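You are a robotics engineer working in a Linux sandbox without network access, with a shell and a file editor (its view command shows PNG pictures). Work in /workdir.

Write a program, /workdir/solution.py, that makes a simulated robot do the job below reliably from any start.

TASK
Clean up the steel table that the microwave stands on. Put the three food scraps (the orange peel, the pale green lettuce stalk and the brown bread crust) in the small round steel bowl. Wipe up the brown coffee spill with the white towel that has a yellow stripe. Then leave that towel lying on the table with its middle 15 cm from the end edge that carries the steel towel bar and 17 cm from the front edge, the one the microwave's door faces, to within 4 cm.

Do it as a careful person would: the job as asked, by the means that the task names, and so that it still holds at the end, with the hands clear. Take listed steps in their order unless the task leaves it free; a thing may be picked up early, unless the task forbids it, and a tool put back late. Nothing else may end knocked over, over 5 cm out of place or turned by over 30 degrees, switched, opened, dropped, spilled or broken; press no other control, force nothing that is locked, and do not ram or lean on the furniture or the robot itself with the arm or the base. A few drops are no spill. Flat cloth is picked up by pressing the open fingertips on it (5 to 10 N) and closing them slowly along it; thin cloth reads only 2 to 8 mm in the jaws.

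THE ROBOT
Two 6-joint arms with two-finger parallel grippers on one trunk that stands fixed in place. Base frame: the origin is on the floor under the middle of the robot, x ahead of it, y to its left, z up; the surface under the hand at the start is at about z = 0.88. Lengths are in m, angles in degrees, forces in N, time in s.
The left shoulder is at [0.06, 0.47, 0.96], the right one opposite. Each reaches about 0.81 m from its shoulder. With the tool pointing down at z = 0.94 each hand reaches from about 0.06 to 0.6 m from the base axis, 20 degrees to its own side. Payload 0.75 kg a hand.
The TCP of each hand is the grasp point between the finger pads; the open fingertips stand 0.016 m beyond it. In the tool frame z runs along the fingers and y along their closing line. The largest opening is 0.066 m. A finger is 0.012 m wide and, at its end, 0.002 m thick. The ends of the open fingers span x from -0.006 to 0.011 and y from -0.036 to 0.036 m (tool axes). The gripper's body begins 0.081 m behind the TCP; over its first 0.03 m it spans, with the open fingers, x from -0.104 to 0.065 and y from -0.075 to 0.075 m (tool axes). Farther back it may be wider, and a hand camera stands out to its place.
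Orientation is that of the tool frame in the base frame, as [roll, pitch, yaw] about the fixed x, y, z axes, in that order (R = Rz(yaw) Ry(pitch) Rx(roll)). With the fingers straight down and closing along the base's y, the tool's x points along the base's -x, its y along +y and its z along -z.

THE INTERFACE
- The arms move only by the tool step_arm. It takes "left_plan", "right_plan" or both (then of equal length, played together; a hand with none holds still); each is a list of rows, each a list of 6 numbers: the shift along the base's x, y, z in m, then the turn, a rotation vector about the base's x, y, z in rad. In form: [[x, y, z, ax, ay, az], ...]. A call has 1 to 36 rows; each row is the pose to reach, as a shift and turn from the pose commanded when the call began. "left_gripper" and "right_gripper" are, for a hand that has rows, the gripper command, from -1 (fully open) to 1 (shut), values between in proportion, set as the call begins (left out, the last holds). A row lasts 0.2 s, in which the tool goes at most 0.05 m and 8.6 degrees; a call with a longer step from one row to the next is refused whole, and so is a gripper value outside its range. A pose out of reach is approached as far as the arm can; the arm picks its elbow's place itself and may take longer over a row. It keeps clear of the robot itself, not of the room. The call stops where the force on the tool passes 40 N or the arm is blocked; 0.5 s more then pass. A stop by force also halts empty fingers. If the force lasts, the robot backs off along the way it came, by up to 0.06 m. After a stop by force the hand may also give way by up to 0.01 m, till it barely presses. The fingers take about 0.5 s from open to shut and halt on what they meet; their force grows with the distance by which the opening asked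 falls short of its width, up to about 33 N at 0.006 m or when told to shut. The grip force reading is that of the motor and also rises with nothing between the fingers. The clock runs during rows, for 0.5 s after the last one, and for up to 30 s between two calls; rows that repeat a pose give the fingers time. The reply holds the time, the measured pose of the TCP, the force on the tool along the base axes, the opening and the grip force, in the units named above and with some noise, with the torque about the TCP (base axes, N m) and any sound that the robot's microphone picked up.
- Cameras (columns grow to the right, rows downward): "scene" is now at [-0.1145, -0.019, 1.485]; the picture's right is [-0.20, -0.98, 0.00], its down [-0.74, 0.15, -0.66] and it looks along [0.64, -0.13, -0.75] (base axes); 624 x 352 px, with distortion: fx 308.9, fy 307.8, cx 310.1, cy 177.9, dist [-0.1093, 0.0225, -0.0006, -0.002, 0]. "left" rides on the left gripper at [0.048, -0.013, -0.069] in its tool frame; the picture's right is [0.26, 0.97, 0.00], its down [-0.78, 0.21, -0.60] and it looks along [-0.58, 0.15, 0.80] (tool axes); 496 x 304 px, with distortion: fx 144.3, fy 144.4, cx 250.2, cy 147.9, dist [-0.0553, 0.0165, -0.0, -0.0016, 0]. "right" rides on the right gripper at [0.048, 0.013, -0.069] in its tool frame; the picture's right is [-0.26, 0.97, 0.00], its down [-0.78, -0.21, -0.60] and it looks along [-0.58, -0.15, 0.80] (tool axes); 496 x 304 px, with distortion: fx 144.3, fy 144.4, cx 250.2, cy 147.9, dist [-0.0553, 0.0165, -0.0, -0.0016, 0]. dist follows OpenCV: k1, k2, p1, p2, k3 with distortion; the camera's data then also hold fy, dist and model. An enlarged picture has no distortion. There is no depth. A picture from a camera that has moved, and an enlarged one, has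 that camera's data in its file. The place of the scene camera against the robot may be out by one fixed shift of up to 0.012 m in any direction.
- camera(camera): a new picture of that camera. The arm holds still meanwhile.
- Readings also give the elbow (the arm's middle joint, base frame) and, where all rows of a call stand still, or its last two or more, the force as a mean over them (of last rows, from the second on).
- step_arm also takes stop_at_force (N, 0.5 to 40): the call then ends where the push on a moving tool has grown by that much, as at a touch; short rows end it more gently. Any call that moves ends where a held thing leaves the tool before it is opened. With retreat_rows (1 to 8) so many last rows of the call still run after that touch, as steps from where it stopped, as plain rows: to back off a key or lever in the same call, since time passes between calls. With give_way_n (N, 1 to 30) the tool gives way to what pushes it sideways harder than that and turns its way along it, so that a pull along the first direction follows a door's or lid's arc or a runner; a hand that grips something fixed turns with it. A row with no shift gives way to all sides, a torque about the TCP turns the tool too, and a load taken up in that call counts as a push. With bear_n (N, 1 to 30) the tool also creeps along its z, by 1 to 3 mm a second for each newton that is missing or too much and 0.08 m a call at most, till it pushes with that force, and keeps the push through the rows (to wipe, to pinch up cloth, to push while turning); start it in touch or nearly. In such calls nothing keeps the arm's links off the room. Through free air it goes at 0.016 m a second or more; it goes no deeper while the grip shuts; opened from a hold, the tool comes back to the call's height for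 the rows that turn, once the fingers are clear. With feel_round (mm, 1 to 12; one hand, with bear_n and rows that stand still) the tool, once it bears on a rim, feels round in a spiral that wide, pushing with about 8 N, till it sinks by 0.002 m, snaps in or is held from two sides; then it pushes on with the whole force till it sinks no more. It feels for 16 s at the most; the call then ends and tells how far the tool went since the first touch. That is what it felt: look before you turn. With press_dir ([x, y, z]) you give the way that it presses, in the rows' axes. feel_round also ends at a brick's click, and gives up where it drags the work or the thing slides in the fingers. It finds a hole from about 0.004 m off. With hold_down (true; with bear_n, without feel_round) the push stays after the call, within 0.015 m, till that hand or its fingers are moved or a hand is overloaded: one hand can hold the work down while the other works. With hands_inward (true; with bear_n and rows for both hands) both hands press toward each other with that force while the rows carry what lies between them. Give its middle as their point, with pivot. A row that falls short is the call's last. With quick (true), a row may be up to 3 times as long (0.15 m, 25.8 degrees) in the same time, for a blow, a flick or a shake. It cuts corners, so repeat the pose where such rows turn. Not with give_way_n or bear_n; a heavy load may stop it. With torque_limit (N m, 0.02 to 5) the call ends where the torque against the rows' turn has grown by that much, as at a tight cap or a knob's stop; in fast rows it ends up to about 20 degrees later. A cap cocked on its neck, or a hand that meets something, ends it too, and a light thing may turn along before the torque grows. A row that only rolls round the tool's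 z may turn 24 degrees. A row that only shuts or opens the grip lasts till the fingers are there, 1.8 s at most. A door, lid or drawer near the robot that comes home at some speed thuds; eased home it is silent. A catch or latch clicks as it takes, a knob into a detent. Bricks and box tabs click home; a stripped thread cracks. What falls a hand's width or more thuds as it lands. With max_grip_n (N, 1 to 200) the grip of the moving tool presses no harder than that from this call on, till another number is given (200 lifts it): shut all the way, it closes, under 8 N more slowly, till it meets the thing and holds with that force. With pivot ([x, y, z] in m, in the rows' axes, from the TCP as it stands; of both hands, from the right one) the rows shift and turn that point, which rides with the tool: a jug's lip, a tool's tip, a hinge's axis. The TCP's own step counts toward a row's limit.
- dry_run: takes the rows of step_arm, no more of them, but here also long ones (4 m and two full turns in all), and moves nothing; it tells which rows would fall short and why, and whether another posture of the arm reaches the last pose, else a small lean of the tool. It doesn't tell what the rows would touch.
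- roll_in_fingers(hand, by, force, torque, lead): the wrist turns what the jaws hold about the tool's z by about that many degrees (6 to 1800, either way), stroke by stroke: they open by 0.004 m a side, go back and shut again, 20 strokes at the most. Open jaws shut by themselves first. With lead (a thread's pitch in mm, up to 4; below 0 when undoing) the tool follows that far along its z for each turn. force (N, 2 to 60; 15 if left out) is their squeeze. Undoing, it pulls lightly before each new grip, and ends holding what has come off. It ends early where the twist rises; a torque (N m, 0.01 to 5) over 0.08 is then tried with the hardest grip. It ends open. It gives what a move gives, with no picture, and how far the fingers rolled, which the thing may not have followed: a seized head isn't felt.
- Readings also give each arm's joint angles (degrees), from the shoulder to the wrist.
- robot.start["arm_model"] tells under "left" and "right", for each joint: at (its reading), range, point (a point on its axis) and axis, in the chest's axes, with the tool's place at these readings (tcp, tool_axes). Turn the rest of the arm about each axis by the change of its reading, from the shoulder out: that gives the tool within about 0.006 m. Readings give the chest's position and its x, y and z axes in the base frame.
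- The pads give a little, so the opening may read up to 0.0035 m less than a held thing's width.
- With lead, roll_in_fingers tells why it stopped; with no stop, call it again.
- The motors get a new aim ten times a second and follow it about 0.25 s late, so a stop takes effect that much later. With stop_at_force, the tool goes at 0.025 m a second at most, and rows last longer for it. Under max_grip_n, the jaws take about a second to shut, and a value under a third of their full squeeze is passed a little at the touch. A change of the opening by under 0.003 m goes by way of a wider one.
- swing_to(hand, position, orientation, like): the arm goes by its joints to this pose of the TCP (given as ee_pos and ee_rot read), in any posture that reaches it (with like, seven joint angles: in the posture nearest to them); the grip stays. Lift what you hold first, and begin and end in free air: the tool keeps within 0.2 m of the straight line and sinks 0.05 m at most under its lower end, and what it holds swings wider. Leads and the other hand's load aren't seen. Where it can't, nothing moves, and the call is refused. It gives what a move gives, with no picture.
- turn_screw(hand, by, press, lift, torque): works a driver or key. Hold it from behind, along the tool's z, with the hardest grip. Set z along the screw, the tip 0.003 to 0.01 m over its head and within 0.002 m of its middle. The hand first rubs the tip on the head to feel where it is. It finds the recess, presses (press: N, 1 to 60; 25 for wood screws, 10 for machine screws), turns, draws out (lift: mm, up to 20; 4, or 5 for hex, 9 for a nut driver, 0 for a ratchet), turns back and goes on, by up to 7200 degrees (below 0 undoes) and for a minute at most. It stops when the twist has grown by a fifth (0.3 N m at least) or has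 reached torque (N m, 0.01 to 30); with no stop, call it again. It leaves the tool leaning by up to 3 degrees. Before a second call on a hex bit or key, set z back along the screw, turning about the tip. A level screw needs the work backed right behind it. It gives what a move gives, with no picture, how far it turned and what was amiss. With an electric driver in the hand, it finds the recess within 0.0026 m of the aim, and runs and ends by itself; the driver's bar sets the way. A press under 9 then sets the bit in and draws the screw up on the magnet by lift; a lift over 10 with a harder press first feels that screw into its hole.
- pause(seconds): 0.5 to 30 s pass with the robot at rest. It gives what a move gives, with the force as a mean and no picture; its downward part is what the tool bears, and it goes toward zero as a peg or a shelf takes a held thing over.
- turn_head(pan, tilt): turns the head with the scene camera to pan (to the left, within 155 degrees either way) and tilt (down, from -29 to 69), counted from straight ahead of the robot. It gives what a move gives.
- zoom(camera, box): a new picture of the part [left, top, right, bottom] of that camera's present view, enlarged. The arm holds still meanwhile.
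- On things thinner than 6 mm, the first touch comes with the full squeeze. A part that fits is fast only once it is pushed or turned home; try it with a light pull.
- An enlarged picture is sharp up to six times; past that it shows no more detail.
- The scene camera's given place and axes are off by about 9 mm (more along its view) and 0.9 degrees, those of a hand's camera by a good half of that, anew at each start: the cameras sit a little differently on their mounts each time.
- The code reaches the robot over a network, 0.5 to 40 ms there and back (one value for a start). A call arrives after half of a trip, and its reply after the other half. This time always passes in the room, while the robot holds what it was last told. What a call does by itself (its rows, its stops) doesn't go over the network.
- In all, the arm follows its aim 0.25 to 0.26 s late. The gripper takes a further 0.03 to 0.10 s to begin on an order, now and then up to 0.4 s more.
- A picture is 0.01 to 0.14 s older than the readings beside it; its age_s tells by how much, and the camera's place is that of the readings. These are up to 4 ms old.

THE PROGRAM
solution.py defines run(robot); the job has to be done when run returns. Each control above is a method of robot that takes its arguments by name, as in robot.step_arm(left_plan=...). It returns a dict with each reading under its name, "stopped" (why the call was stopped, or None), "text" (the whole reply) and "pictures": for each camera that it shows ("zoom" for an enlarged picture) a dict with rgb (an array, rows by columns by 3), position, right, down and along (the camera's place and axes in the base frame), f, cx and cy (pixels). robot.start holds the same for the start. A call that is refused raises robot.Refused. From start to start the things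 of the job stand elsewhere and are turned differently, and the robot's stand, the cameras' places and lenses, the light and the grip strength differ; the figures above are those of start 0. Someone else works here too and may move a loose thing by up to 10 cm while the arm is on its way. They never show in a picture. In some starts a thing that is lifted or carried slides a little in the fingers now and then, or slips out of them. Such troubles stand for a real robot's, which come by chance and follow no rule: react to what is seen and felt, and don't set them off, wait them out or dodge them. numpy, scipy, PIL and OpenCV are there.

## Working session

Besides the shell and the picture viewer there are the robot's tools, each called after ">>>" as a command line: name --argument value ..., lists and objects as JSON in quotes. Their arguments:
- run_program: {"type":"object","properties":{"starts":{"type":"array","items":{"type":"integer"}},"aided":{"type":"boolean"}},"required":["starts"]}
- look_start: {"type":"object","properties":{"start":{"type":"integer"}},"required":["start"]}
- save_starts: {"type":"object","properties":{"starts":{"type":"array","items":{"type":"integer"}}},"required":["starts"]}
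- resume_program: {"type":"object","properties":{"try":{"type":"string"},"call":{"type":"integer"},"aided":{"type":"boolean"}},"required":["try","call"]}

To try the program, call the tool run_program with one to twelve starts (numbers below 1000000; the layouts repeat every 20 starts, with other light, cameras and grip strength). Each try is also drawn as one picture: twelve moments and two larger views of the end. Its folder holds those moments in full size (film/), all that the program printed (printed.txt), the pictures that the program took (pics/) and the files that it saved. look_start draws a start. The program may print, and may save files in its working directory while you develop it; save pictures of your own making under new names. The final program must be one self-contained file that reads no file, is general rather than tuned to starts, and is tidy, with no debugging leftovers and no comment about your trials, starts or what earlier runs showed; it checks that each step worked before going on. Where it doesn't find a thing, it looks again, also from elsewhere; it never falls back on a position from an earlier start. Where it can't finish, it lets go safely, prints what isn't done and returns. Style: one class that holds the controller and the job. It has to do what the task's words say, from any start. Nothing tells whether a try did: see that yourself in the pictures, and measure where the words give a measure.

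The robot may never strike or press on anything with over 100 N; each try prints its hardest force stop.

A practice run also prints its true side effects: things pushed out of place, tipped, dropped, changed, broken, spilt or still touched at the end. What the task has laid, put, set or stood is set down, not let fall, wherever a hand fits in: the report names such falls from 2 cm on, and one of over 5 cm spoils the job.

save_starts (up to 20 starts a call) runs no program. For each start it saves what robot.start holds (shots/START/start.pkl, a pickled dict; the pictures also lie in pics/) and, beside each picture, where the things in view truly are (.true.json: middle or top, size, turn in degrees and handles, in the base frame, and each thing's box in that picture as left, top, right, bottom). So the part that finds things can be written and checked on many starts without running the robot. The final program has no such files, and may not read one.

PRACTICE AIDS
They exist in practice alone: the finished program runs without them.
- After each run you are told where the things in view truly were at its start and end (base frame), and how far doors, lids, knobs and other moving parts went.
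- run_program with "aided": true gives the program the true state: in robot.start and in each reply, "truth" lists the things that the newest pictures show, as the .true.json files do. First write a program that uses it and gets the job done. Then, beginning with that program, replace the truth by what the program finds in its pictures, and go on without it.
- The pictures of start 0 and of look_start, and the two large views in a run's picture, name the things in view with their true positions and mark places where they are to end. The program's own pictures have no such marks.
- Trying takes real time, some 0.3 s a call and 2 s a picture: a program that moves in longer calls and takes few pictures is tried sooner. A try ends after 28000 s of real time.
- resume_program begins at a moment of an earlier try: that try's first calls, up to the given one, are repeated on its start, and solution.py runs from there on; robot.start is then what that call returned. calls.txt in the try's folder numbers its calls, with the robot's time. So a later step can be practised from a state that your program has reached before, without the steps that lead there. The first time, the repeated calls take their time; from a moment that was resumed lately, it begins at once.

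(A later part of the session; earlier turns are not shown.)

>>> run_program --starts '[308,305,318,301,419,411]' --aided true

```text
start 308: the program ran to its end; ended at 598 s after 385 calls; force stops 0; side effects: none; picture: runs/029_start308/film.png
truly, at the start (base frame, m): orange peel middle [0.404, -0.235, 0.887], turned -167.0 degrees; soup bowl middle [0.304, -0.04, 0.906], turned -156.0 degrees; lettuce stalk middle [0.309, -0.296, 0.888], turned -7.0 degrees; bread crust middle [0.482, -0.102, 0.889], turned -34.0 degrees; yellow-striped bar towel middle [0.348, -0.397, 0.884], its own corners [[0.26, -0.323, 0.881], [0.259, -0.33, 0.883], [0.265, -0.33, 0.884], [0.271, -0.326, 0.885]], 26% lying open; oil bottle lid middle [0.43, 0.53, 1.083], turned -90.0 degrees; hot sauce bottle lid middle [0.5, 0.43, 1.083], turned -90.0 degrees; oil bottle middle [0.43, 0.53, 0.984], turned -90.0 degrees; hot sauce bottle middle [0.5, 0.43, 0.984], turned -90.0 degrees; dip cup middle [0.37, 0.7, 0.898], turned -90.0 degrees; dip cup middle [0.37, 0.8, 0.898], turned -90.0 degrees; microwave door middle [0.588, 0.106, 1.031], turned to 0.0 degrees (shut 0.0, open 100.0); microwave time dial middle [0.563, -0.138, 1.037], turned to 0.0 degrees (shut 0.0, open 330.0); microwave start button middle [0.572, -0.16, 0.929], slid to -0.0 (shut 0.0, open 0.002)
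truly, at the end (base frame, m): orange peel middle [0.318, -0.015, 0.901], turned -117.0 degrees; soup bowl middle [0.306, -0.038, 0.906], turned -157.0 degrees; lettuce stalk middle [0.284, -0.02, 0.913], turned 64.0 degrees; bread crust middle [0.298, -0.057, 0.901], turned -27.0 degrees; yellow-striped bar towel middle [0.4, -0.335, 0.885], its own corners [[0.352, -0.223, 0.881], [0.35, -0.228, 0.883], [0.353, -0.232, 0.884], [0.332, -0.295, 0.886]], 27% lying open; microwave table top [0.618, -0.09, 0.88], turned -90.0 degrees; oil bottle lid middle [0.43, 0.53, 1.083], turned -90.0 degrees; dip cup middle [0.37, 0.7, 0.898], turned -90.0 degrees; oil bottle middle [0.43, 0.53, 0.984], turned -90.0 degrees
truly, parts that move: microwave door turns from 0 (shut) to 100 (open) degrees: 0 at the start, 0 to 0 on the way, 0 at the end; microwave time dial turns from 0 (shut) to 330 (open) degrees: 0 at the start, 0 to 0 on the way, 0 at the end; microwave start button slides from 0 (shut) to 2 (open) mm: -0 at the start, -0 to -0 on the way, -0 at the end; microwave stop button slides from 0 (shut) to 2 (open) mm: -0 at the start, -0 to -0 on the way, -0 at the end; microwave turntable turns from 0 (shut) to 90 (open) degrees: 0 at the start, 0 to 0 on the way, 0 at the end
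Looking again, because a scrap is no longer where it was.
Looking again, because the fingers closed on nothing.
Looking again, because a scrap is no longer where it was.
Done: putting the scraps in the bowl.
Done: leaving the bowl in its place.
Looking again, because the towel is not between the fingers.
Looking again, because the towel is not between the fingers.
Done: wiping up the spill.
Not done: laying the towel in its place, because the towel was not found.
real 1069 sim 598.3 calls 385

start 305: the program ran to its end; ended at 427 s after 266 calls; force stops 0; side effects: none; picture: runs/029_start305/film.png
truly, at the start (base frame, m): orange peel middle [0.426, -0.004, 0.887], turned 21.0 degrees; soup bowl middle [0.701, 0.136, 0.906], turned -47.0 degrees; lettuce stalk middle [0.568, -0.173, 0.888], turned -171.0 degrees; bread crust middle [0.66, -0.054, 0.889], turned -20.0 degrees; yellow-striped bar towel middle [0.39, -0.173, 0.884], its own corners [[0.38, -0.058, 0.881], [0.374, -0.063, 0.883], [0.379, -0.067, 0.884], [0.385, -0.068, 0.885]], 26% lying open; microwave table top [0.798, -0.147, 0.88], turned -135.0 degrees; microwave time dial middle [0.724, -0.142, 1.037], turned to 0.0 degrees (shut 0.0, open 330.0)
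truly, at the end (base frame, m): orange peel middle [0.668, 0.136, 0.899], turned -17.0 degrees; soup bowl middle [0.685, 0.134, 0.906], turned -36.0 degrees; lettuce stalk middle [0.677, 0.102, 0.904], turned -13.0 degrees; bread crust middle [0.696, 0.129, 0.915], turned 60.0 degrees; yellow-striped bar towel middle [0.446, -0.181, 0.884], its own corners [[0.453, -0.065, 0.881], [0.447, -0.069, 0.882], [0.45, -0.084, 0.884], [0.451, -0.083, 0.886]], 28% lying open; microwave table top [0.798, -0.147, 0.88], turned -135.0 degrees
truly, parts that move: microwave time dial turns from 0 (shut) to 330 (open) degrees: 0 at the start, 0 to 0 on the way, 0 at the end; microwave start button slides from 0 (shut) to 2 (open) mm: -0 at the start, -0 to -0 on the way, -0 at the end; microwave stop button slides from 0 (shut) to 2 (open) mm: -0 at the start, -0 to -0 on the way, -0 at the end; microwave door turns from 0 (shut) to 100 (open) degrees: 0 at the start, 0 to 0 on the way, 0 at the end; microwave turntable turns from 0 (shut) to 90 (open) degrees: 0 at the start, 0 to 0 on the way, 0 at the end
Done: putting the scraps in the bowl.
Done: leaving the bowl in its place.
Done: wiping up the spill.
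Done: laying the towel in its place.
real 766 sim 427.1 calls 266

start 318: the program ran to its end; ended at 441 s after 255 calls; force stops 0; side effects: none; picture: runs/029_start318/film.png
truly, at the start (base frame, m): orange peel middle [0.322, -0.192, 0.887], turned 24.0 degrees; soup bowl middle [0.4, 0.09, 0.906], turned 85.0 degrees; lettuce stalk middle [0.406, -0.179, 0.888], turned -43.0 degrees; bread crust middle [0.539, 0.063, 0.889], turned 55.0 degrees; yellow-striped bar towel middle [0.348, -0.297, 0.884], its own corners [[0.26, -0.223, 0.881], [0.259, -0.23, 0.883], [0.265, -0.23, 0.884], [0.27, -0.226, 0.885]], 26% lying open; hot sauce bottle lid middle [0.5, 0.53, 1.083], turned -90.0 degrees; oil bottle lid middle [0.43, 0.63, 1.083], turned -90.0 degrees; hot sauce bottle middle [0.5, 0.53, 0.984], turned -90.0 degrees; oil bottle middle [0.43, 0.63, 0.984], turned -90.0 degrees; microwave door middle [0.588, 0.206, 1.031], turned to 0.0 degrees (shut 0.0, open 100.0); microwave time dial middle [0.563, -0.039, 1.037], turned to 0.0 degrees (shut 0.0, open 330.0); dip cup middle [0.37, 0.8, 0.898], turned -90.0 degrees; microwave start button middle [0.572, -0.061, 0.929], slid to -0.0 (shut 0.0, open 0.002); microwave stop button middle [0.572, -0.017, 0.929], slid to -0.0 (shut 0.0, open 0.002)
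truly, at the end (base frame, m): orange peel middle [0.371, 0.092, 0.9], turned 54.0 degrees; soup bowl middle [0.393, 0.075, 0.906], turned 79.0 degrees; lettuce stalk middle [0.401, 0.072, 0.895], turned 67.0 degrees; bread crust middle [0.386, 0.073, 0.915], turned 9.0 degrees; yellow-striped bar towel middle [0.401, -0.251, 0.884], its own corners [[0.325, -0.163, 0.881], [0.324, -0.168, 0.883], [0.331, -0.168, 0.883], [0.328, -0.195, 0.886]], 27% lying open; oil bottle lid middle [0.43, 0.63, 1.083], turned -90.0 degrees; oil bottle middle [0.43, 0.63, 0.984], turned -90.0 degrees; dip cup middle [0.37, 0.8, 0.898], turned -90.0 degrees; hot sauce bottle lid middle [0.5, 0.53, 1.083], turned -90.0 degrees; dip cup middle [0.37, 0.9, 0.898], turned -90.0 degrees; hot sauce bottle middle [0.5, 0.53, 0.984], turned -90.0 degrees
truly, parts that move: microwave door turns from 0 (shut) to 100 (open) degrees: 0 at the start, 0 to 0 on the way, 0 at the end; microwave time dial turns from 0 (shut) to 330 (open) degrees: 0 at the start, 0 to 0 on the way, 0 at the end; microwave start button slides from 0 (shut) to 2 (open) mm: -0 at the start, -0 to -0 on the way, -0 at the end; microwave stop button slides from 0 (shut) to 2 (open) mm: -0 at the start, -0 to -0 on the way, -0 at the end; microwave turntable turns from 0 (shut) to 90 (open) degrees: 0 at the start, 0 to 0 on the way, 0 at the end
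Looking again, because a scrap is no longer where it was.
Done: putting the scraps in the bowl.
Done: leaving the bowl in its place.
Done: wiping up the spill.
Done: laying the towel in its place.
real 814 sim 441.0 calls 255

start 301: the program ran to its end; ended at 330 s after 217 calls; force stops 0; side effects: none; picture: runs/029_start301/film.png
truly, at the start (base frame, m): orange peel middle [0.31, -0.163, 0.887], turned -118.0 degrees; soup bowl middle [0.454, 0.02, 0.906], turned -65.0 degrees; lettuce stalk middle [0.316, -0.281, 0.888], turned -100.0 degrees; bread crust middle [0.47, -0.127, 0.889], turned -97.0 degrees; yellow-striped bar towel middle [0.348, -0.397, 0.884], its own corners [[0.26, -0.323, 0.881], [0.259, -0.33, 0.883], [0.265, -0.33, 0.884], [0.27, -0.326, 0.885]], 26% lying open; oil bottle lid middle [0.43, 0.53, 1.083], turned -90.0 degrees; hot sauce bottle lid middle [0.5, 0.43, 1.083], turned -90.0 degrees; oil bottle middle [0.43, 0.53, 0.984], turned -90.0 degrees; hot sauce bottle middle [0.5, 0.43, 0.984], turned -90.0 degrees; dip cup middle [0.37, 0.7, 0.898], turned -90.0 degrees; microwave time dial middle [0.563, -0.139, 1.037], turned to 0.0 degrees (shut 0.0, open 330.0); microwave start button middle [0.572, -0.161, 0.929], slid to -0.0 (shut 0.0, open 0.002); microwave stop button middle [0.572, -0.117, 0.929], slid to -0.0 (shut 0.0, open 0.002); dip cup middle [0.37, 0.8, 0.898], turned -90.0 degrees; microwave door middle [0.588, 0.106, 1.031], turned to 0.0 degrees (shut 0.0, open 100.0)
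truly, at the end (base frame, m): orange peel middle [0.452, 0.007, 0.894], turned -135.0 degrees; soup bowl middle [0.448, 0.013, 0.906], turned -68.0 degrees; lettuce stalk middle [0.441, 0.039, 0.902], turned -144.0 degrees; bread crust middle [0.434, -0.009, 0.91], turned -37.0 degrees; yellow-striped bar towel middle [0.395, -0.351, 0.886], its own corners [[0.321, -0.258, 0.881], [0.317, -0.274, 0.883], [0.323, -0.277, 0.885], [0.331, -0.289, 0.886]], 27% lying open; dip cup middle [0.37, 0.7, 0.898], turned -90.0 degrees; oil bottle middle [0.43, 0.53, 0.984], turned -90.0 degrees; dip cup middle [0.37, 0.9, 0.898], turned -90.0 degrees
truly, parts that move: microwave time dial turns from 0 (shut) to 330 (open) degrees: 0 at the start, 0 to 0 on the way, 0 at the end; microwave start button slides from 0 (shut) to 2 (open) mm: -0 at the start, -0 to -0 on the way, -0 at the end; microwave stop button slides from 0 (shut) to 2 (open) mm: -0 at the start, -0 to -0 on the way, -0 at the end; microwave door turns from 0 (shut) to 100 (open) degrees: 0 at the start, 0 to 0 on the way, 0 at the end; microwave turntable turns from 0 (shut) to 90 (open) degrees: 0 at the start, 0 to 0 on the way, 0 at the end
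Done: putting the scraps in the bowl.
Done: leaving the bowl in its place.
Done: wiping up the spill.
Done: laying the towel in its place.
real 648 sim 329.7 calls 217

start 419: the program ran to its end; ended at 364 s after 225 calls; force stops 0; side effects: none; picture: runs/029_start419/film.png
truly, at the start (base frame, m): orange peel middle [0.291, 0.062, 0.887], turned 15.0 degrees; soup bowl middle [0.38, 0.226, 0.906], turned 11.0 degrees; lettuce stalk middle [0.359, 0.015, 0.888], turned 95.0 degrees; bread crust middle [0.427, 0.073, 0.889], turned -164.0 degrees; yellow-striped bar towel middle [0.348, -0.297, 0.884], its own corners [[0.26, -0.223, 0.881], [0.259, -0.23, 0.883], [0.265, -0.23, 0.884], [0.271, -0.226, 0.885]], 26% lying open; microwave time dial middle [0.563, -0.038, 1.037], turned to 0.0 degrees (shut 0.0, open 330.0); microwave stop button middle [0.572, -0.016, 0.929], slid to -0.0 (shut 0.0, open 0.002); microwave start button middle [0.572, -0.06, 0.929], slid to -0.0 (shut 0.0, open 0.002); microwave door middle [0.588, 0.206, 1.031], turned to 0.0 degrees (shut 0.0, open 100.0)
truly, at the end (base frame, m): orange peel middle [0.368, 0.206, 0.909], turned -33.0 degrees; soup bowl middle [0.382, 0.229, 0.906], turned 11.0 degrees; lettuce stalk middle [0.375, 0.253, 0.912], turned 143.0 degrees; bread crust middle [0.39, 0.227, 0.896], turned -124.0 degrees; yellow-striped bar towel middle [0.394, -0.25, 0.886], its own corners [[0.329, -0.15, 0.881], [0.323, -0.174, 0.883], [0.33, -0.173, 0.883], [0.357, -0.175, 0.885]], 26% lying open; oil bottle lid middle [0.43, 0.63, 1.083], turned -90.0 degrees; oil bottle middle [0.43, 0.63, 0.984], turned -90.0 degrees; dip cup middle [0.37, 0.8, 0.898], turned -90.0 degrees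; hot sauce bottle lid middle [0.5, 0.53, 1.083], turned -90.0 degrees; hot sauce bottle middle [0.5, 0.53, 0.984], turned -90.0 degrees
truly, parts that move: microwave time dial turns from 0 (shut) to 330 (open) degrees: 0 at the start, 0 to 0 on the way, 0 at the end; microwave stop button slides from 0 (shut) to 2 (open) mm: -0 at the start, -0 to -0 on the way, -0 at the end; microwave start button slides from 0 (shut) to 2 (open) mm: -0 at the start, -0 to -0 on the way, -0 at the end; microwave door turns from 0 (shut) to 100 (open) degrees: 0 at the start, 0 to 0 on the way, 0 at the end; microwave turntable turns from 0 (shut) to 90 (open) degrees: 0 at the start, 0 to 0 on the way, 0 at the end
Done: putting the scraps in the bowl.
Done: leaving the bowl in its place.
Done: wiping up the spill.
Done: laying the towel in its place.
real 650 sim 363.4 calls 225

start 411: the program ran to its end; ended at 364 s after 246 calls; force stops 0; side effects: none; picture: runs/029_start411/film.png
truly, at the start (base frame, m): orange peel middle [0.265, 0.458, 0.887], turned 117.0 degrees; soup bowl middle [0.345, 0.6, 0.906], turned -55.0 degrees; lettuce stalk middle [0.48, 0.421, 0.888], turned -69.0 degrees; bread crust middle [0.526, 0.568, 0.889], turned -102.0 degrees; yellow-striped bar towel middle [0.348, 0.303, 0.884], its own corners [[0.26, 0.377, 0.881], [0.259, 0.37, 0.883], [0.265, 0.37, 0.884], [0.271, 0.374, 0.885]], 26% lying open; microwave time dial middle [0.563, 0.561, 1.037], turned to 0.0 degrees (shut 0.0, open 330.0); microwave start button middle [0.572, 0.54, 0.929], slid to -0.0 (shut 0.0, open 0.002); microwave stop button middle [0.572, 0.584, 0.929], slid to -0.0 (shut 0.0, open 0.002)
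truly, at the end (base frame, m): orange peel middle [0.322, 0.59, 0.91], turned -160.0 degrees; soup bowl middle [0.348, 0.6, 0.906], turned -59.0 degrees; lettuce stalk middle [0.367, 0.605, 0.901], turned 24.0 degrees; bread crust middle [0.348, 0.608, 0.926], turned -24.0 degrees; yellow-striped bar towel middle [0.4, 0.344, 0.884], its own corners [[0.322, 0.43, 0.881], [0.322, 0.42, 0.883], [0.328, 0.421, 0.884], [0.331, 0.422, 0.886]], 27% lying open
truly, parts that move: microwave time dial turns from 0 (shut) to 330 (open) degrees: 0 at the start, 0 to 0 on the way, 0 at the end; microwave start button slides from 0 (shut) to 2 (open) mm: -0 at the start, -0 to -0 on the way, -0 at the end; microwave stop button slides from 0 (shut) to 2 (open) mm: -0 at the start, -0 to -0 on the way, -0 at the end; microwave door turns from 0 (shut) to 100 (open) degrees: 0 at the start, 0 to 0 on the way, 0 at the end; microwave turntable turns from 0 (shut) to 90 (open) degrees: 0 at the start, 0 to 0 on the way, 0 at the end
Looking again, because a scrap is no longer where it was.
Done: putting the scraps in the bowl.
Done: leaving the bowl in its place.
Done: wiping up the spill.
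Done: laying the towel in its place.
real 700 sim 364.4 calls 246
```

```bash
cd /workdir && grep -nE "pinch_towel|plan_pinch|TROUBLE|towel_stays|find_stain|^find_towel|^find_stripe|^survey|zoom \{'camera': 'scene'" runs/029_start308/log.txt | awk -F: '$1>420' | cut -c1-170 | head -90
```

```text
423:survey ['fn'] -> True [{'xy': [0.2983, -0.0303]}, {'xy': [0.3398, -0.3886], 'turn': 177.7594, 'size': [0.18, 0.152]}, []]
424:  #183 zoom {'camera': 'scene', 'box': [345, 135, 447, 205]}
426:plan_pinch ['arr(18, 2)'] -> ['right', [0.3368, -0.3885, 0.9034, -2.2406, 16.0]] 
436:find_stripe ['pic'] -> [0.1793, [0.3433, -0.4676], [-0.9996, 0.0268], [-0.0268, -0.9996]] 
437:find_towel ['pic'] -> {'xy': [0.3451, -0.3986], 'turn': 178.4629, 'size': [0.18, 0.152]} 
457:pinch_towel TROUBLE the towel is not between the fingers
463:  #210 zoom {'camera': 'scene', 'box': [336, 144, 510, 278]}
468:find_stripe ['pic'] -> [0.1501, [0.3235, -0.4569], [-0.9999, 0.0167], [-0.0167, -0.9999]] 
469:find_stripe ['pic'] -> [0.1706, [0.3382, -0.469], [-0.9999, 0.0151], [-0.0151, -0.9999]] 
471:  #213 zoom {'camera': 'scene', 'box': [336, 144, 510, 278]}
476:find_stripe ['pic'] -> [0.1706, [0.3338, -0.4577], [-0.9995, 0.031], [-0.031, -0.9995]] 
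477:find_stripe ['pic'] -> [0.1642, [0.3416, -0.4682], [-0.9999, 0.0156], [-0.0156, -0.9999]] 
478:towel_stays ['right'] -> True 
482:  #216 zoom {'camera': 'scene', 'box': [275, 138, 493, 285]}
484:  #217 zoom {'camera': 'scene', 'box': [122, 160, 346, 313]}
486:  #218 zoom {'camera': 'scene', 'box': [101, 127, 516, 321]}
488:find_stripe ['pic'] -> [0.1707, [0.3337, -0.4577], [-0.9995, 0.0313], [-0.0313, -0.9995]] 
489:find_towel ['pic'] -> {'xy': [0.3359, -0.3887], 'turn': 178.208, 'size': [0.18, 0.152]} 
494:survey ['fn'] -> True [{'xy': [0.2983, -0.0303]}, {'xy': [0.3359, -0.3887], 'turn': 178.208, 'size': [0.18, 0.152]}, []]
495:plan_pinch ['arr(18, 2)'] -> ['right', [0.3328, -0.3886, 0.9034, -1.792, 16.0]] 
505:find_stripe ['pic'] -> [0.1787, [0.3408, -0.4679], [-0.9999, 0.0153], [-0.0153, -0.9999]] 
506:find_towel ['pic'] -> {'xy': [0.3418, -0.3989], 'turn': 179.1253, 'size': [0.18, 0.152]} 
527:pinch_towel TROUBLE the towel is not between the fingers
533:  #246 zoom {'camera': 'scene', 'box': [337, 144, 511, 279]}
538:find_stripe ['pic'] -> [0.1517, [0.3244, -0.4576], [-0.9999, -0.0168], [0.0168, -0.9999]] 
539:find_stripe ['pic'] -> [0.1729, [0.3369, -0.4693], [-0.9999, -0.0153], [0.0153, -0.9999]] 
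541:  #249 zoom {'camera': 'scene', 'box': [337, 144, 511, 279]}
546:find_stripe ['pic'] -> [0.1709, [0.3339, -0.458], [-1.0, -0.0045], [0.0045, -1.0]] 
547:find_stripe ['pic'] -> [0.1686, [0.3393, -0.468], [-0.9998, -0.0216], [0.0216, -0.9998]] 
548:towel_stays ['right'] -> True 
552:  #252 zoom {'camera': 'scene', 'box': [275, 138, 493, 285]}
554:  #253 zoom {'camera': 'scene', 'box': [122, 160, 346, 313]}
556:  #254 zoom {'camera': 'scene', 'box': [101, 127, 516, 321]}
558:find_stripe ['pic'] -> [0.1702, [0.3337, -0.458], [-1.0, -0.004], [0.004, -1.0]] 
559:find_towel ['pic'] -> {'xy': [0.3334, -0.389], 'turn': -179.7686, 'size': [0.18, 0.152]} 
564:survey ['fn'] -> True [{'xy': [0.2983, -0.0303]}, {'xy': [0.3334, -0.389], 'turn': -179.7686, 'size': [0.18, 0.152]}, []]
565:plan_pinch ['arr(18, 2)'] -> ['right', [0.3303, -0.389, 0.9034, 0.2314, 16.0]] 
575:find_stripe ['pic'] -> [0.1789, [0.3407, -0.468], [-0.9998, -0.0215], [0.0215, -0.9998]] 
576:find_towel ['pic'] -> {'xy': [0.3392, -0.399], 'turn': -178.7659, 'size': [0.18, 0.152]} 
598:pinch_towel ['right'] -> None 
613:  #292 zoom {'camera': 'scene', 'box': [333, 143, 507, 277]}
618:find_stripe ['pic'] -> None 
619:find_stripe ['pic'] -> [0.1741, [0.3479, -0.4403], [-1.0, -0.0032], [0.0032, -1.0]] 
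621:  #295 zoom {'camera': 'scene', 'box': [333, 143, 507, 277]}
626:find_stripe ['pic'] -> [0.1697, [0.3394, -0.4283], [-0.9999, 0.017], [-0.017, -0.9999]] 
627:find_stripe ['pic'] -> [0.1701, [0.3478, -0.4398], [-0.9992, -0.0388], [0.0388, -0.9992]] 
628:towel_stays ['right'] -> True 
631:  #298 zoom {'camera': 'scene', 'box': [275, 138, 493, 285]}
633:  #299 zoom {'camera': 'scene', 'box': [122, 160, 346, 313]}
635:  #300 zoom {'camera': 'scene', 'box': [101, 127, 516, 321]}
637:find_stripe ['pic'] -> [0.1705, [0.3398, -0.4281], [-0.9998, 0.0179], [-0.0179, -0.9998]] 
638:find_towel ['pic'] -> {'xy': [0.341, -0.3592], 'turn': 178.977, 'size': [0.18, 0.152]} 
643:survey ['fn'] -> True [{'xy': [0.2983, -0.0303]}, {'xy': [0.341, -0.3592], 'turn': 178.977, 'size': [0.18, 0.152]}, []]
644:  #301 zoom {'camera': 'scene', 'box': [345, 135, 447, 205]}
646:find_stain ['arr(87, 72)'] -> None 
649:  #302 zoom {'camera': 'scene', 'box': [275, 138, 493, 285]}
651:  #303 zoom {'camera': 'scene', 'box': [122, 160, 346, 313]}
653:  #304 zoom {'camera': 'scene', 'box': [101, 127, 516, 321]}
655:find_stripe ['pic'] -> [0.1705, [0.3399, -0.4281], [-0.9998, 0.0174], [-0.0174, -0.9998]] 
656:find_towel ['pic'] -> {'xy': [0.3411, -0.3591], 'turn': 179.0034, 'size': [0.18, 0.152]} 
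661:survey ['fn'] -> {'xy': [0.3411, -0.3591], 'turn': 179.0034, 'size': [0.18, 0.152]} [{'xy': [0.2983, -0.0303]}, {'xy': [0.3411, -0.3591], 'turn': 179.0034, 'size': [0
662:plan_pinch [[[0.142, 0.168]]] -> ['right', [0.338, -0.359, 0.9034, -0.9966, 16.0]] 
672:find_stripe ['pic'] -> [0.1807, [0.3475, -0.4368], [-0.9998, 0.0205], [-0.0205, -0.9998]] 
673:find_towel ['pic'] -> {'xy': [0.3489, -0.3678], 'turn': 178.8277, 'size': [0.18, 0.152]} 
696:pinch_towel ['right'] -> None 
703:  #335 zoom {'camera': 'scene', 'box': [319, 134, 483, 257]}
708:find_stripe ['pic'] -> None 
709:find_stripe ['pic'] -> None 
711:  #338 zoom {'camera': 'scene', 'box': [319, 134, 483, 257]}
716:find_stripe ['pic'] -> None 
717:find_stripe ['pic'] -> None 
718:towel_stays ['right'] -> False 
722:  #343 zoom {'camera': 'scene', 'box': [320, 135, 485, 258]}
727:find_stripe ['pic'] -> None 
728:find_stripe ['pic'] -> None 
730:  #346 zoom {'camera': 'scene', 'box': [320, 135, 485, 258]}
735:find_stripe ['pic'] -> None 
736:find_stripe ['pic'] -> None 
737:towel_stays ['right'] -> False 
741:  #351 zoom {'camera': 'scene', 'box': [320, 134, 484, 258]}
746:find_stripe ['pic'] -> None 
747:find_stripe ['pic'] -> None 
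749:  #354 zoom {'camera': 'scene', 'box': [320, 134, 484, 258]}
754:find_stripe ['pic'] -> None 
755:find_stripe ['pic'] -> None 
756:towel_stays ['right'] -> False 
760:  #358 zoom {'camera': 'scene', 'box': [275, 138, 493, 285]}
762:  #359 zoom {'camera': 'scene', 'box': [122, 160, 346, 313]}
764:  #360 zoom {'camera': 'scene', 'box': [101, 127, 516, 321]}
766:find_stripe ['pic'] -> None 
```

```bash
cd /workdir && sed -n '438,457p;507,527p;577,598p;674,702p' runs/029_start308/log.txt | grep -v truth | cut -c1-190; python3 - <<'E'
import cv2,numpy as np,glob
d='runs/029_start308/'
fs=['c302_zoom','c358_zoom','c360_zoom','c335_zoom']+[f.split('/')[-1][:-4] for f in sorted(glob.glob(d+'c3[3-8]*_right.png'))][:2]
ims=[cv2.resize(cv2.imread(d+f+'.png'),(620,400)) for f in fs]
for im,f in zip(ims,fs): cv2.putText(im,f,(5,20),0,0.7,(255,0,255),2)
cv2.imwrite('/tmp/v.png',np.vstack([np.hstack(ims[i:i+3]) for i in (0,3)]))
E
```

```text
check_towel ['right'] -> None 
  #188 t285.1 r n6 d[ 48.  43. -47.]  [0.3323, -0.396, 0.9435] [-177.0, 17.7, -176.5] F [-5.3, -3.1, 1.5] w 0.0661 0.0  
  #189 t286.6 r n5 d[3. 2. 0.] {'bear_n': 3} [0.3371, -0.3941, 0.9388] [-177.0, 17.9, -176.4] F [-3.2, -2.3, 5.2] w 0.0661 0.1  
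  #190 t288.1 r n5 d[-0.  0.  0.] {'bear_n': 3} [0.338, -0.3931, 0.9342] [-177.1, 18.1, -176.4] F [1.6, 0.9, 7.6] w 0.0661 0.1  
  #191 t289.7 r n5 d[-1. -0.  0.] {'bear_n': 3} [0.3376, -0.3932, 0.9292] [-177.1, 18.2, -176.3] F [1.0, 0.8, 7.0] w 0.0661 0.1  
  #192 t291.2 r n5 d[-1. -0.  0.] {'bear_n': 3} [0.3374, -0.3932, 0.925] [-177.1, 18.2, -176.3] F [1.6, 0.2, 7.5] w 0.0661 0.1  
  #193 t292.7 r n5 d[-0. -0.  0.] {'bear_n': 3} [0.3363, -0.3938, 0.9205] [-177.1, 18.2, -176.4] F [1.3, -0.6, 7.6] w 0.0661 0.1  
  #194 t294.3 r n5 d[0. 0. 0.] {'bear_n': 3} [0.3371, -0.3936, 0.9167] [-177.1, 18.1, -176.4] F [-0.3, -0.1, 8.4] w 0.0661 0.1  
  #195 t295.6 r n4 d[0. 0. 0.] {'bear_n': 3} [0.3367, -0.3937, 0.9141] [-177.1, 18.1, -176.4] F [1.6, 0.4, 7.6] w 0.0661 0.1  
  #196 t296.7 r n3 d[0. 0. 0.] {'bear_n': 3} [0.3368, -0.3937, 0.9112] [-177.1, 18.2, -176.4] F [1.0, 1.5, 6.7] w 0.0661 0.1  
  #197 t297.9 r n3 d[0. 0. 0.] {'bear_n': 3} [0.3367, -0.3935, 0.9078] [-177.1, 18.1, -176.3] F [2.4, 1.1, 7.7] w 0.0661 0.0  
  #198 t299.0 r n3 d[0. 0. 0.] {'bear_n': 3} [0.3368, -0.3935, 0.9048] [-177.1, 18.2, -176.4] F [1.4, 0.1, 7.4] w 0.0661 0.0  
sink ['right', [0.3368, -0.3885, 0.9034, -2.2406, 16.0]] -> 0.0014 
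  #199 t301.5 r n10 d[0. 0. 0.] {'bear_n': 8, 'right_gripper': -1.0} [0.3388, -0.3925, 0.9021] [-177.5, 18.9, -176.6] F [-2.2, -0.3, 11.5] w 0.0658 0.1  
  #200 t303.8 r n3 d[0. 0. 0.] {'bear_n': 8, 'right_gripper': -0.52} [0.3402, -0.3919, 0.902] [-177.6, 19.4, -176.7] F [2.1, -0.4, 13.8] w 0.0525 0.1  
  #201 t306.0 r n3 d[0. 0. 0.] {'bear_n': 8, 'right_gripper': 0.0} [0.341, -0.3922, 0.902] [-177.7, 19.7, -176.7] F [1.2, 3.0, 17.0] w 0.0333 0.1  
  #202 t307.5 r n3 d[0. 0. 0.] {'bear_n': 8, 'right_gripper': 0.52} [0.341, -0.3918, 0.9021] [-177.4, 19.8, -176.4] F [-1.3, -1.2, 17.4] w 0.0157 0.1  
  #203 t313.5 r n3 d[0. 0. 0.] {'bear_n': 8, 'right_gripper': 1.0} [0.3412, -0.3912, 0.902] [-177.6, 20.0, -176.3] F [4.2, 3.1, 13.6] w 0.0 18.0  
  #204 t314.6 r n3 d[0. 0. 0.] {'bear_n': 8, 'right_gripper': 1.0} [0.3412, -0.3912, 0.902] [-177.6, 20.0, -176.3] F [3.8, 3.0, 15.6] w 0.0 18.0  
pinch_towel TROUBLE the towel is not between the fingers
check_towel ['right'] -> None 
  #223 t339.0 r n6 d[ 46.  47. -41.]  [0.3293, -0.3971, 0.9451] [-177.0, 17.8, -176.0] F [-4.4, -2.4, 2.4] w 0.0655 0.0  
  #224 t340.5 r n5 d[2. 2. 0.] {'bear_n': 3} [0.3337, -0.3942, 0.9402] [-177.0, 18.1, -176.0] F [-0.3, -1.3, 6.3] w 0.0655 0.1  
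  #225 t342.1 r n5 d[-1.  0.  0.] {'bear_n': 3} [0.334, -0.3938, 0.9355] [-177.1, 18.3, -176.0] F [1.8, -1.6, 7.8] w 0.0655 0.0  
  #226 t343.6 r n5 d[-1. -0.  0.] {'bear_n': 3} [0.3325, -0.3942, 0.9303] [-177.1, 18.2, -175.9] F [2.9, 0.8, 8.1] w 0.0655 0.1  
  #227 t345.1 r n5 d[0. 0. 0.] {'bear_n': 3} [0.3333, -0.394, 0.9247] [-177.0, 18.2, -175.9] F [1.0, -0.6, 6.8] w 0.0655 0.0  
  #228 t346.6 r n5 d[-0.  0.  0.] {'bear_n': 3} [0.3331, -0.3935, 0.9202] [-177.1, 18.3, -175.8] F [0.7, 1.2, 7.2] w 0.0655 0.1  
  #229 t348.2 r n5 d[0. 0. 0.] {'bear_n': 3} [0.3334, -0.3938, 0.9161] [-177.1, 18.3, -175.8] F [1.3, 1.0, 7.2] w 0.0655 0.0  
  #230 t349.5 r n4 d[0. 0. 0.] {'bear_n': 3} [0.3331, -0.3939, 0.9124] [-177.0, 18.3, -175.8] F [1.0, 1.2, 8.6] w 0.0655 0.0  
  #231 t350.6 r n3 d[0. 0. 0.] {'bear_n': 3} [0.3326, -0.3942, 0.9091] [-177.0, 18.1, -175.9] F [1.5, -0.1, 7.2] w 0.0655 0.0  
  #232 t351.8 r n3 d[0. 0. 0.] {'bear_n': 3} [0.3332, -0.3938, 0.907] [-177.0, 18.3, -175.9] F [1.2, -0.5, 8.1] w 0.0655 0.0  
  #233 t352.9 r n3 d[0. 0. 0.] {'bear_n': 3} [0.3332, -0.3936, 0.9046] [-177.1, 18.3, -175.7] F [0.6, 0.8, 8.2] w 0.0655 0.1  
sink ['right', [0.3328, -0.3886, 0.9034, -1.792, 16.0]] -> 0.0012 
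  #234 t353.8 r n1 d[0. 0. 0.]  [0.3328, -0.394, 0.9038] [-175.9, 18.4, -175.6] F [-2.5, -3.1, 3.1] w 0.0655 0.0  
  #235 t356.4 r n10 d[0. 0. 0.] {'bear_n': 10, 'right_gripper': -1.0} [0.3371, -0.3921, 0.9027] [-176.2, 19.5, -176.0] F [-3.3, -2.1, 18.2] w 0.0655 0.0  
  #236 t358.6 r n3 d[0. 0. 0.] {'bear_n': 10, 'right_gripper': -0.52} [0.3376, -0.392, 0.9024] [-176.4, 19.6, -176.1] F [-2.4, -0.2, 18.7] w 0.0522 0.0  
  #237 t360.7 r n3 d[0. 0. 0.] {'bear_n': 10, 'right_gripper': 0.0} [0.3384, -0.3908, 0.9025] [-176.3, 20.1, -175.8] F [-0.8, 2.1, 22.1] w 0.0311 0.6  
  #238 t363.2 r n3 d[0. 0. 0.] {'bear_n': 10, 'right_gripper': 0.52} [0.3384, -0.3903, 0.9024] [-176.5, 20.1, -175.9] F [-0.7, 2.6, 13.9] w 0.0161 0.9  
  #239 t364.8 r n3 d[0. 0. 0.] {'bear_n': 10, 'right_gripper': 1.0} [0.3386, -0.3909, 0.9022] [-176.2, 20.1, -175.3] F [0.5, 2.1, 18.2] w 0.0 25.0  
  #240 t365.9 r n3 d[0. 0. 0.] {'bear_n': 10, 'right_gripper': 1.0} [0.3385, -0.3909, 0.9022] [-176.2, 20.1, -175.3] F [0.7, 1.5, 14.6] w 0.0 25.3  
pinch_towel TROUBLE the towel is not between the fingers
check_towel ['right'] -> None 
  #259 t390.0 r n6 d[ 45.  49. -41.]  [0.327, -0.3976, 0.9438] [-177.1, 17.5, -174.2] F [-6.6, -2.7, 0.3] w 0.0661 0.1  
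  #260 t391.5 r n5 d[2. 2. 0.] {'bear_n': 3} [0.3308, -0.3941, 0.9394] [-177.1, 17.8, -173.9] F [-4.0, -0.6, 4.0] w 0.0661 0.1  
  #261 t393.1 r n5 d[-0. -0.  0.] {'bear_n': 3} [0.3326, -0.3937, 0.935] [-177.2, 18.2, -173.9] F [-0.1, 0.6, 7.2] w 0.0661 0.0  
  #262 t394.6 r n5 d[-2. -1.  0.] {'bear_n': 3} [0.3307, -0.3946, 0.9291] [-177.2, 18.2, -173.9] F [0.8, 0.6, 7.8] w 0.0661 0.0  
  #263 t396.1 r n5 d[-0.  0.  0.] {'bear_n': 3} [0.3302, -0.3946, 0.925] [-177.1, 18.1, -174.0] F [1.5, 0.2, 7.3] w 0.0661 0.0  
  #264 t397.6 r n5 d[0. 0. 0.] {'bear_n': 3} [0.331, -0.3945, 0.9207] [-177.2, 18.2, -173.9] F [1.1, -0.6, 7.0] w 0.0661 0.1  
  #265 t399.2 r n5 d[-0.  0.  0.] {'bear_n': 3} [0.3304, -0.3947, 0.9159] [-177.2, 18.2, -173.9] F [0.9, 0.7, 8.1] w 0.0661 0.1  
  #266 t400.5 r n4 d[0. 0. 0.] {'bear_n': 3} [0.3299, -0.3948, 0.9128] [-177.2, 18.2, -174.0] F [1.3, 1.6, 8.7] w 0.0661 0.2  
  #267 t401.6 r n3 d[0. 0. 0.] {'bear_n': 3} [0.3304, -0.3946, 0.9106] [-177.2, 18.2, -173.9] F [1.1, 0.6, 7.8] w 0.0661 0.0  
  #268 t402.8 r n3 d[0. 0. 0.] {'bear_n': 3} [0.3303, -0.3948, 0.9083] [-177.2, 18.2, -174.0] F [1.5, -0.2, 7.8] w 0.0661 0.0  
  #269 t403.9 r n3 d[0. 0. 0.] {'bear_n': 3} [0.3303, -0.3945, 0.9067] [-177.2, 18.2, -174.0] F [0.0, 1.1, 7.3] w 0.0661 0.0  
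  #270 t405.0 r n3 d[0. 0. 0.] {'bear_n': 3} [0.3299, -0.3951, 0.9048] [-177.2, 18.2, -174.1] F [1.8, -0.8, 7.4] w 0.0661 0.1  
sink ['right', [0.3303, -0.389, 0.9034, 0.2314, 16.0]] -> 0.0015 
  #271 t405.8 r n1 d[0. 0. 0.]  [0.3301, -0.3947, 0.9036] [-178.4, 18.2, -174.5] F [2.4, 2.2, 5.8] w 0.0661 0.1  
  #272 t408.3 r n10 d[0. 0. 0.] {'bear_n': 10, 'right_gripper': -1.0} [0.3337, -0.3936, 0.9015] [-178.8, 19.7, -174.4] F [-0.9, 1.4, 19.0] w 0.0661 0.1  
  #273 t410.4 r n3 d[0. 0. 0.] {'bear_n': 10, 'right_gripper': -0.52} [0.3348, -0.3938, 0.9015] [-178.7, 20.0, -174.4] F [-1.0, 0.6, 17.0] w 0.0473 3.5  
  #274 t411.8 r n3 d[0. 0. 0.] {'bear_n': 10, 'right_gripper': 0.0} [0.3349, -0.3943, 0.9012] [-178.6, 20.0, -174.3] F [-5.1, -0.8, 15.2] w 0.0329 0.2  
  #275 t413.9 r n3 d[0. 0. 0.] {'bear_n': 10, 'right_gripper': 0.52} [0.335, -0.3947, 0.9012] [-178.7, 19.9, -174.4] F [-4.6, -0.7, 19.0] w 0.0175 0.0  
  #276 t419.8 r n3 d[0. 0. 0.] {'bear_n': 10, 'right_gripper': 1.0} [0.3352, -0.3944, 0.901] [-178.8, 19.9, -174.3] F [-5.0, -2.1, 15.9] w 0.0024 11.7  
  #277 t421.0 r n3 d[0. 0. 0.] {'bear_n': 10, 'right_gripper': 1.0} [0.3352, -0.3944, 0.901] [-178.8, 19.9, -174.3] F [-4.5, -1.0, 15.2] w 0.0024 11.2  
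pinch_towel ['right'] -> None 
check_towel ['right'] -> None 
  #309 t486.6 r n6 d[ 45.  49. -42.]  [0.3346, -0.3684, 0.9424] [-177.0, 17.6, -175.5] F [-9.5, -6.2, -1.4] w 0.0658 0.1  
  #310 t488.1 r n5 d[3. 2. 0.] {'bear_n': 3} [0.3403, -0.3639, 0.9386] [-177.1, 18.1, -175.6] F [-3.4, -2.4, 4.8] w 0.0658 0.0  
  #311 t489.7 r n5 d[-1. -1.  0.] {'bear_n': 3} [0.3408, -0.3632, 0.9347] [-177.2, 18.4, -175.6] F [1.1, 1.6, 7.0] w 0.0658 0.1  
  #312 t491.2 r n5 d[-1. -1.  0.] {'bear_n': 3} [0.3394, -0.3641, 0.9288] [-177.2, 18.4, -175.5] F [0.9, 1.2, 6.8] w 0.0658 0.1  
  #313 t492.7 r n5 d[-0. -0.  0.] {'bear_n': 3} [0.3396, -0.3642, 0.9257] [-177.2, 18.4, -175.4] F [0.4, 1.3, 7.5] w 0.0658 0.0  
  #314 t494.2 r n5 d[-1. -0.  0.] {'bear_n': 3} [0.3389, -0.3645, 0.9216] [-177.2, 18.4, -175.4] F [0.5, 1.1, 7.5] w 0.0658 0.1  
  #315 t495.8 r n5 d[-0. -0.  0.] {'bear_n': 3} [0.3385, -0.3649, 0.9178] [-177.2, 18.4, -175.4] F [0.6, 1.5, 7.1] w 0.0658 0.0  
  #316 t497.1 r n4 d[0. 0. 0.] {'bear_n': 3} [0.3387, -0.3648, 0.9152] [-177.2, 18.4, -175.4] F [1.4, 1.6, 8.0] w 0.0658 0.0  
  #317 t498.2 r n3 d[0. 0. 0.] {'bear_n': 3} [0.3388, -0.3647, 0.9134] [-177.2, 18.4, -175.4] F [0.8, 1.4, 7.9] w 0.0658 0.0  
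  #318 t499.4 r n3 d[0. 0. 0.] {'bear_n': 3} [0.3388, -0.3649, 0.9115] [-177.2, 18.4, -175.5] F [1.0, 1.0, 8.3] w 0.0658 0.1  
  #319 t500.5 r n3 d[0. 0. 0.] {'bear_n': 3} [0.3387, -0.3646, 0.909] [-177.2, 18.4, -175.5] F [1.3, 2.1, 7.1] w 0.0658 0.1  
  #320 t501.6 r n3 d[0. 0. 0.] {'bear_n': 3} [0.3391, -0.3645, 0.9073] [-177.2, 18.4, -175.5] F [1.1, 0.6, 8.0] w 0.0658 0.2  
  #321 t502.8 r n3 d[0. 0. 0.] {'bear_n': 3} [0.3388, -0.3648, 0.9055] [-177.2, 18.4, -175.5] F [-0.3, 1.4, 7.0] w 0.0658 0.1  
sink ['right', [0.338, -0.359, 0.9034, -0.9966, 16.0]] -> 0.0019 
  #322 t503.5 r n1 d[0. 0. 0.]  [0.3388, -0.3652, 0.9033] [-178.4, 18.3, -175.9] F [3.6, 4.2, 5.0] w 0.0658 0.1  
  #323 t506.0 r n10 d[0. 0. 0.] {'bear_n': 10, 'right_gripper': -1.0} [0.3415, -0.3642, 0.9018] [-178.8, 19.7, -175.7] F [-3.9, -0.8, 19.7] w 0.0658 0.3  
  #324 t507.6 r n3 d[0. 0. 0.] {'bear_n': 10, 'right_gripper': -0.52} [0.3421, -0.3647, 0.9017] [-178.9, 19.8, -175.5] F [0.5, 1.5, 16.0] w 0.05 0.1  
  #325 t510.0 r n3 d[0. 0. 0.] {'bear_n': 10, 'right_gripper': 0.0} [0.3424, -0.3646, 0.9017] [-178.8, 20.0, -175.7] F [-2.1, -3.1, 11.0] w 0.0325 0.1  
  #326 t511.2 r n3 d[0. 0. 0.] {'bear_n': 10, 'right_gripper': 0.52} [0.3436, -0.3644, 0.9017] [-179.0, 20.4, -175.7] F [-1.2, 2.2, 1.9] w 0.0171 2.8 STOP stopped in row 2 (right hand): the 
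  #327 t517.1 r n3 d[0. 0. 0.] {'bear_n': 10, 'right_gripper': 1.0} [0.3482, -0.3623, 0.9011] [-179.7, 22.1, -175.7] F [-1.8, -1.4, 12.7] w 0.0032 9.7  
  #328 t518.3 r n3 d[0. 0. 0.] {'bear_n': 10, 'right_gripper': 1.0} [0.3482, -0.3623, 0.9011] [-179.7, 22.1, -175.7] F [-2.1, -0.4, 19.6] w 0.0032 8.8  
pinch_towel ['right'] -> None 
  #329 t519.8 r n5 d[49.  6. -0.] {'bear_n': 5} [0.3935, -0.3562, 0.9011] [-176.6, 15.7, -174.1] F [-12.9, -4.2, 11.2] w 0.0032 8.5  
  #330 t521.7 r n5 d[0. 0. 0.] {'right_gripper': -1.0} [0.3963, -0.359, 0.9015] [-176.8, 15.4, -174.8] F [-7.9, -4.8, 12.0] w 0.0655 0.0  
  #331 t523.5 r n6 d[ 1. -0. 67.]  [0.3929, -0.3594, 0.9493] [-176.1, 13.6, -174.6] F [0.0, 0.3, -9.1] w 0.0661 0.0  
  #332 t524.4 r n2 d[-0. -0. 14.]  [0.3929, -0.3582, 0.9623] [-177.0, 13.5, -174.7] F [1.1, 0.7, -9.9] w 0.0661 0.1  
  #333 t525.9 r n3 d[0. 0. 0.] {'right_gripper': 1.0} [0.3928, -0.3583, 0.9645] [-177.5, 13.6, -174.9] F [2.4, 2.2, -5.6] w 0.0 24.8  
  #334 t527.5 r n3 d[0. 0. 0.] {'right_gripper': -1.0} [0.3932, -0.3587, 0.9651] [-177.3, 13.8, -174.8] F [3.3, 0.7, -4.7] w 0.0661 0.1  
```

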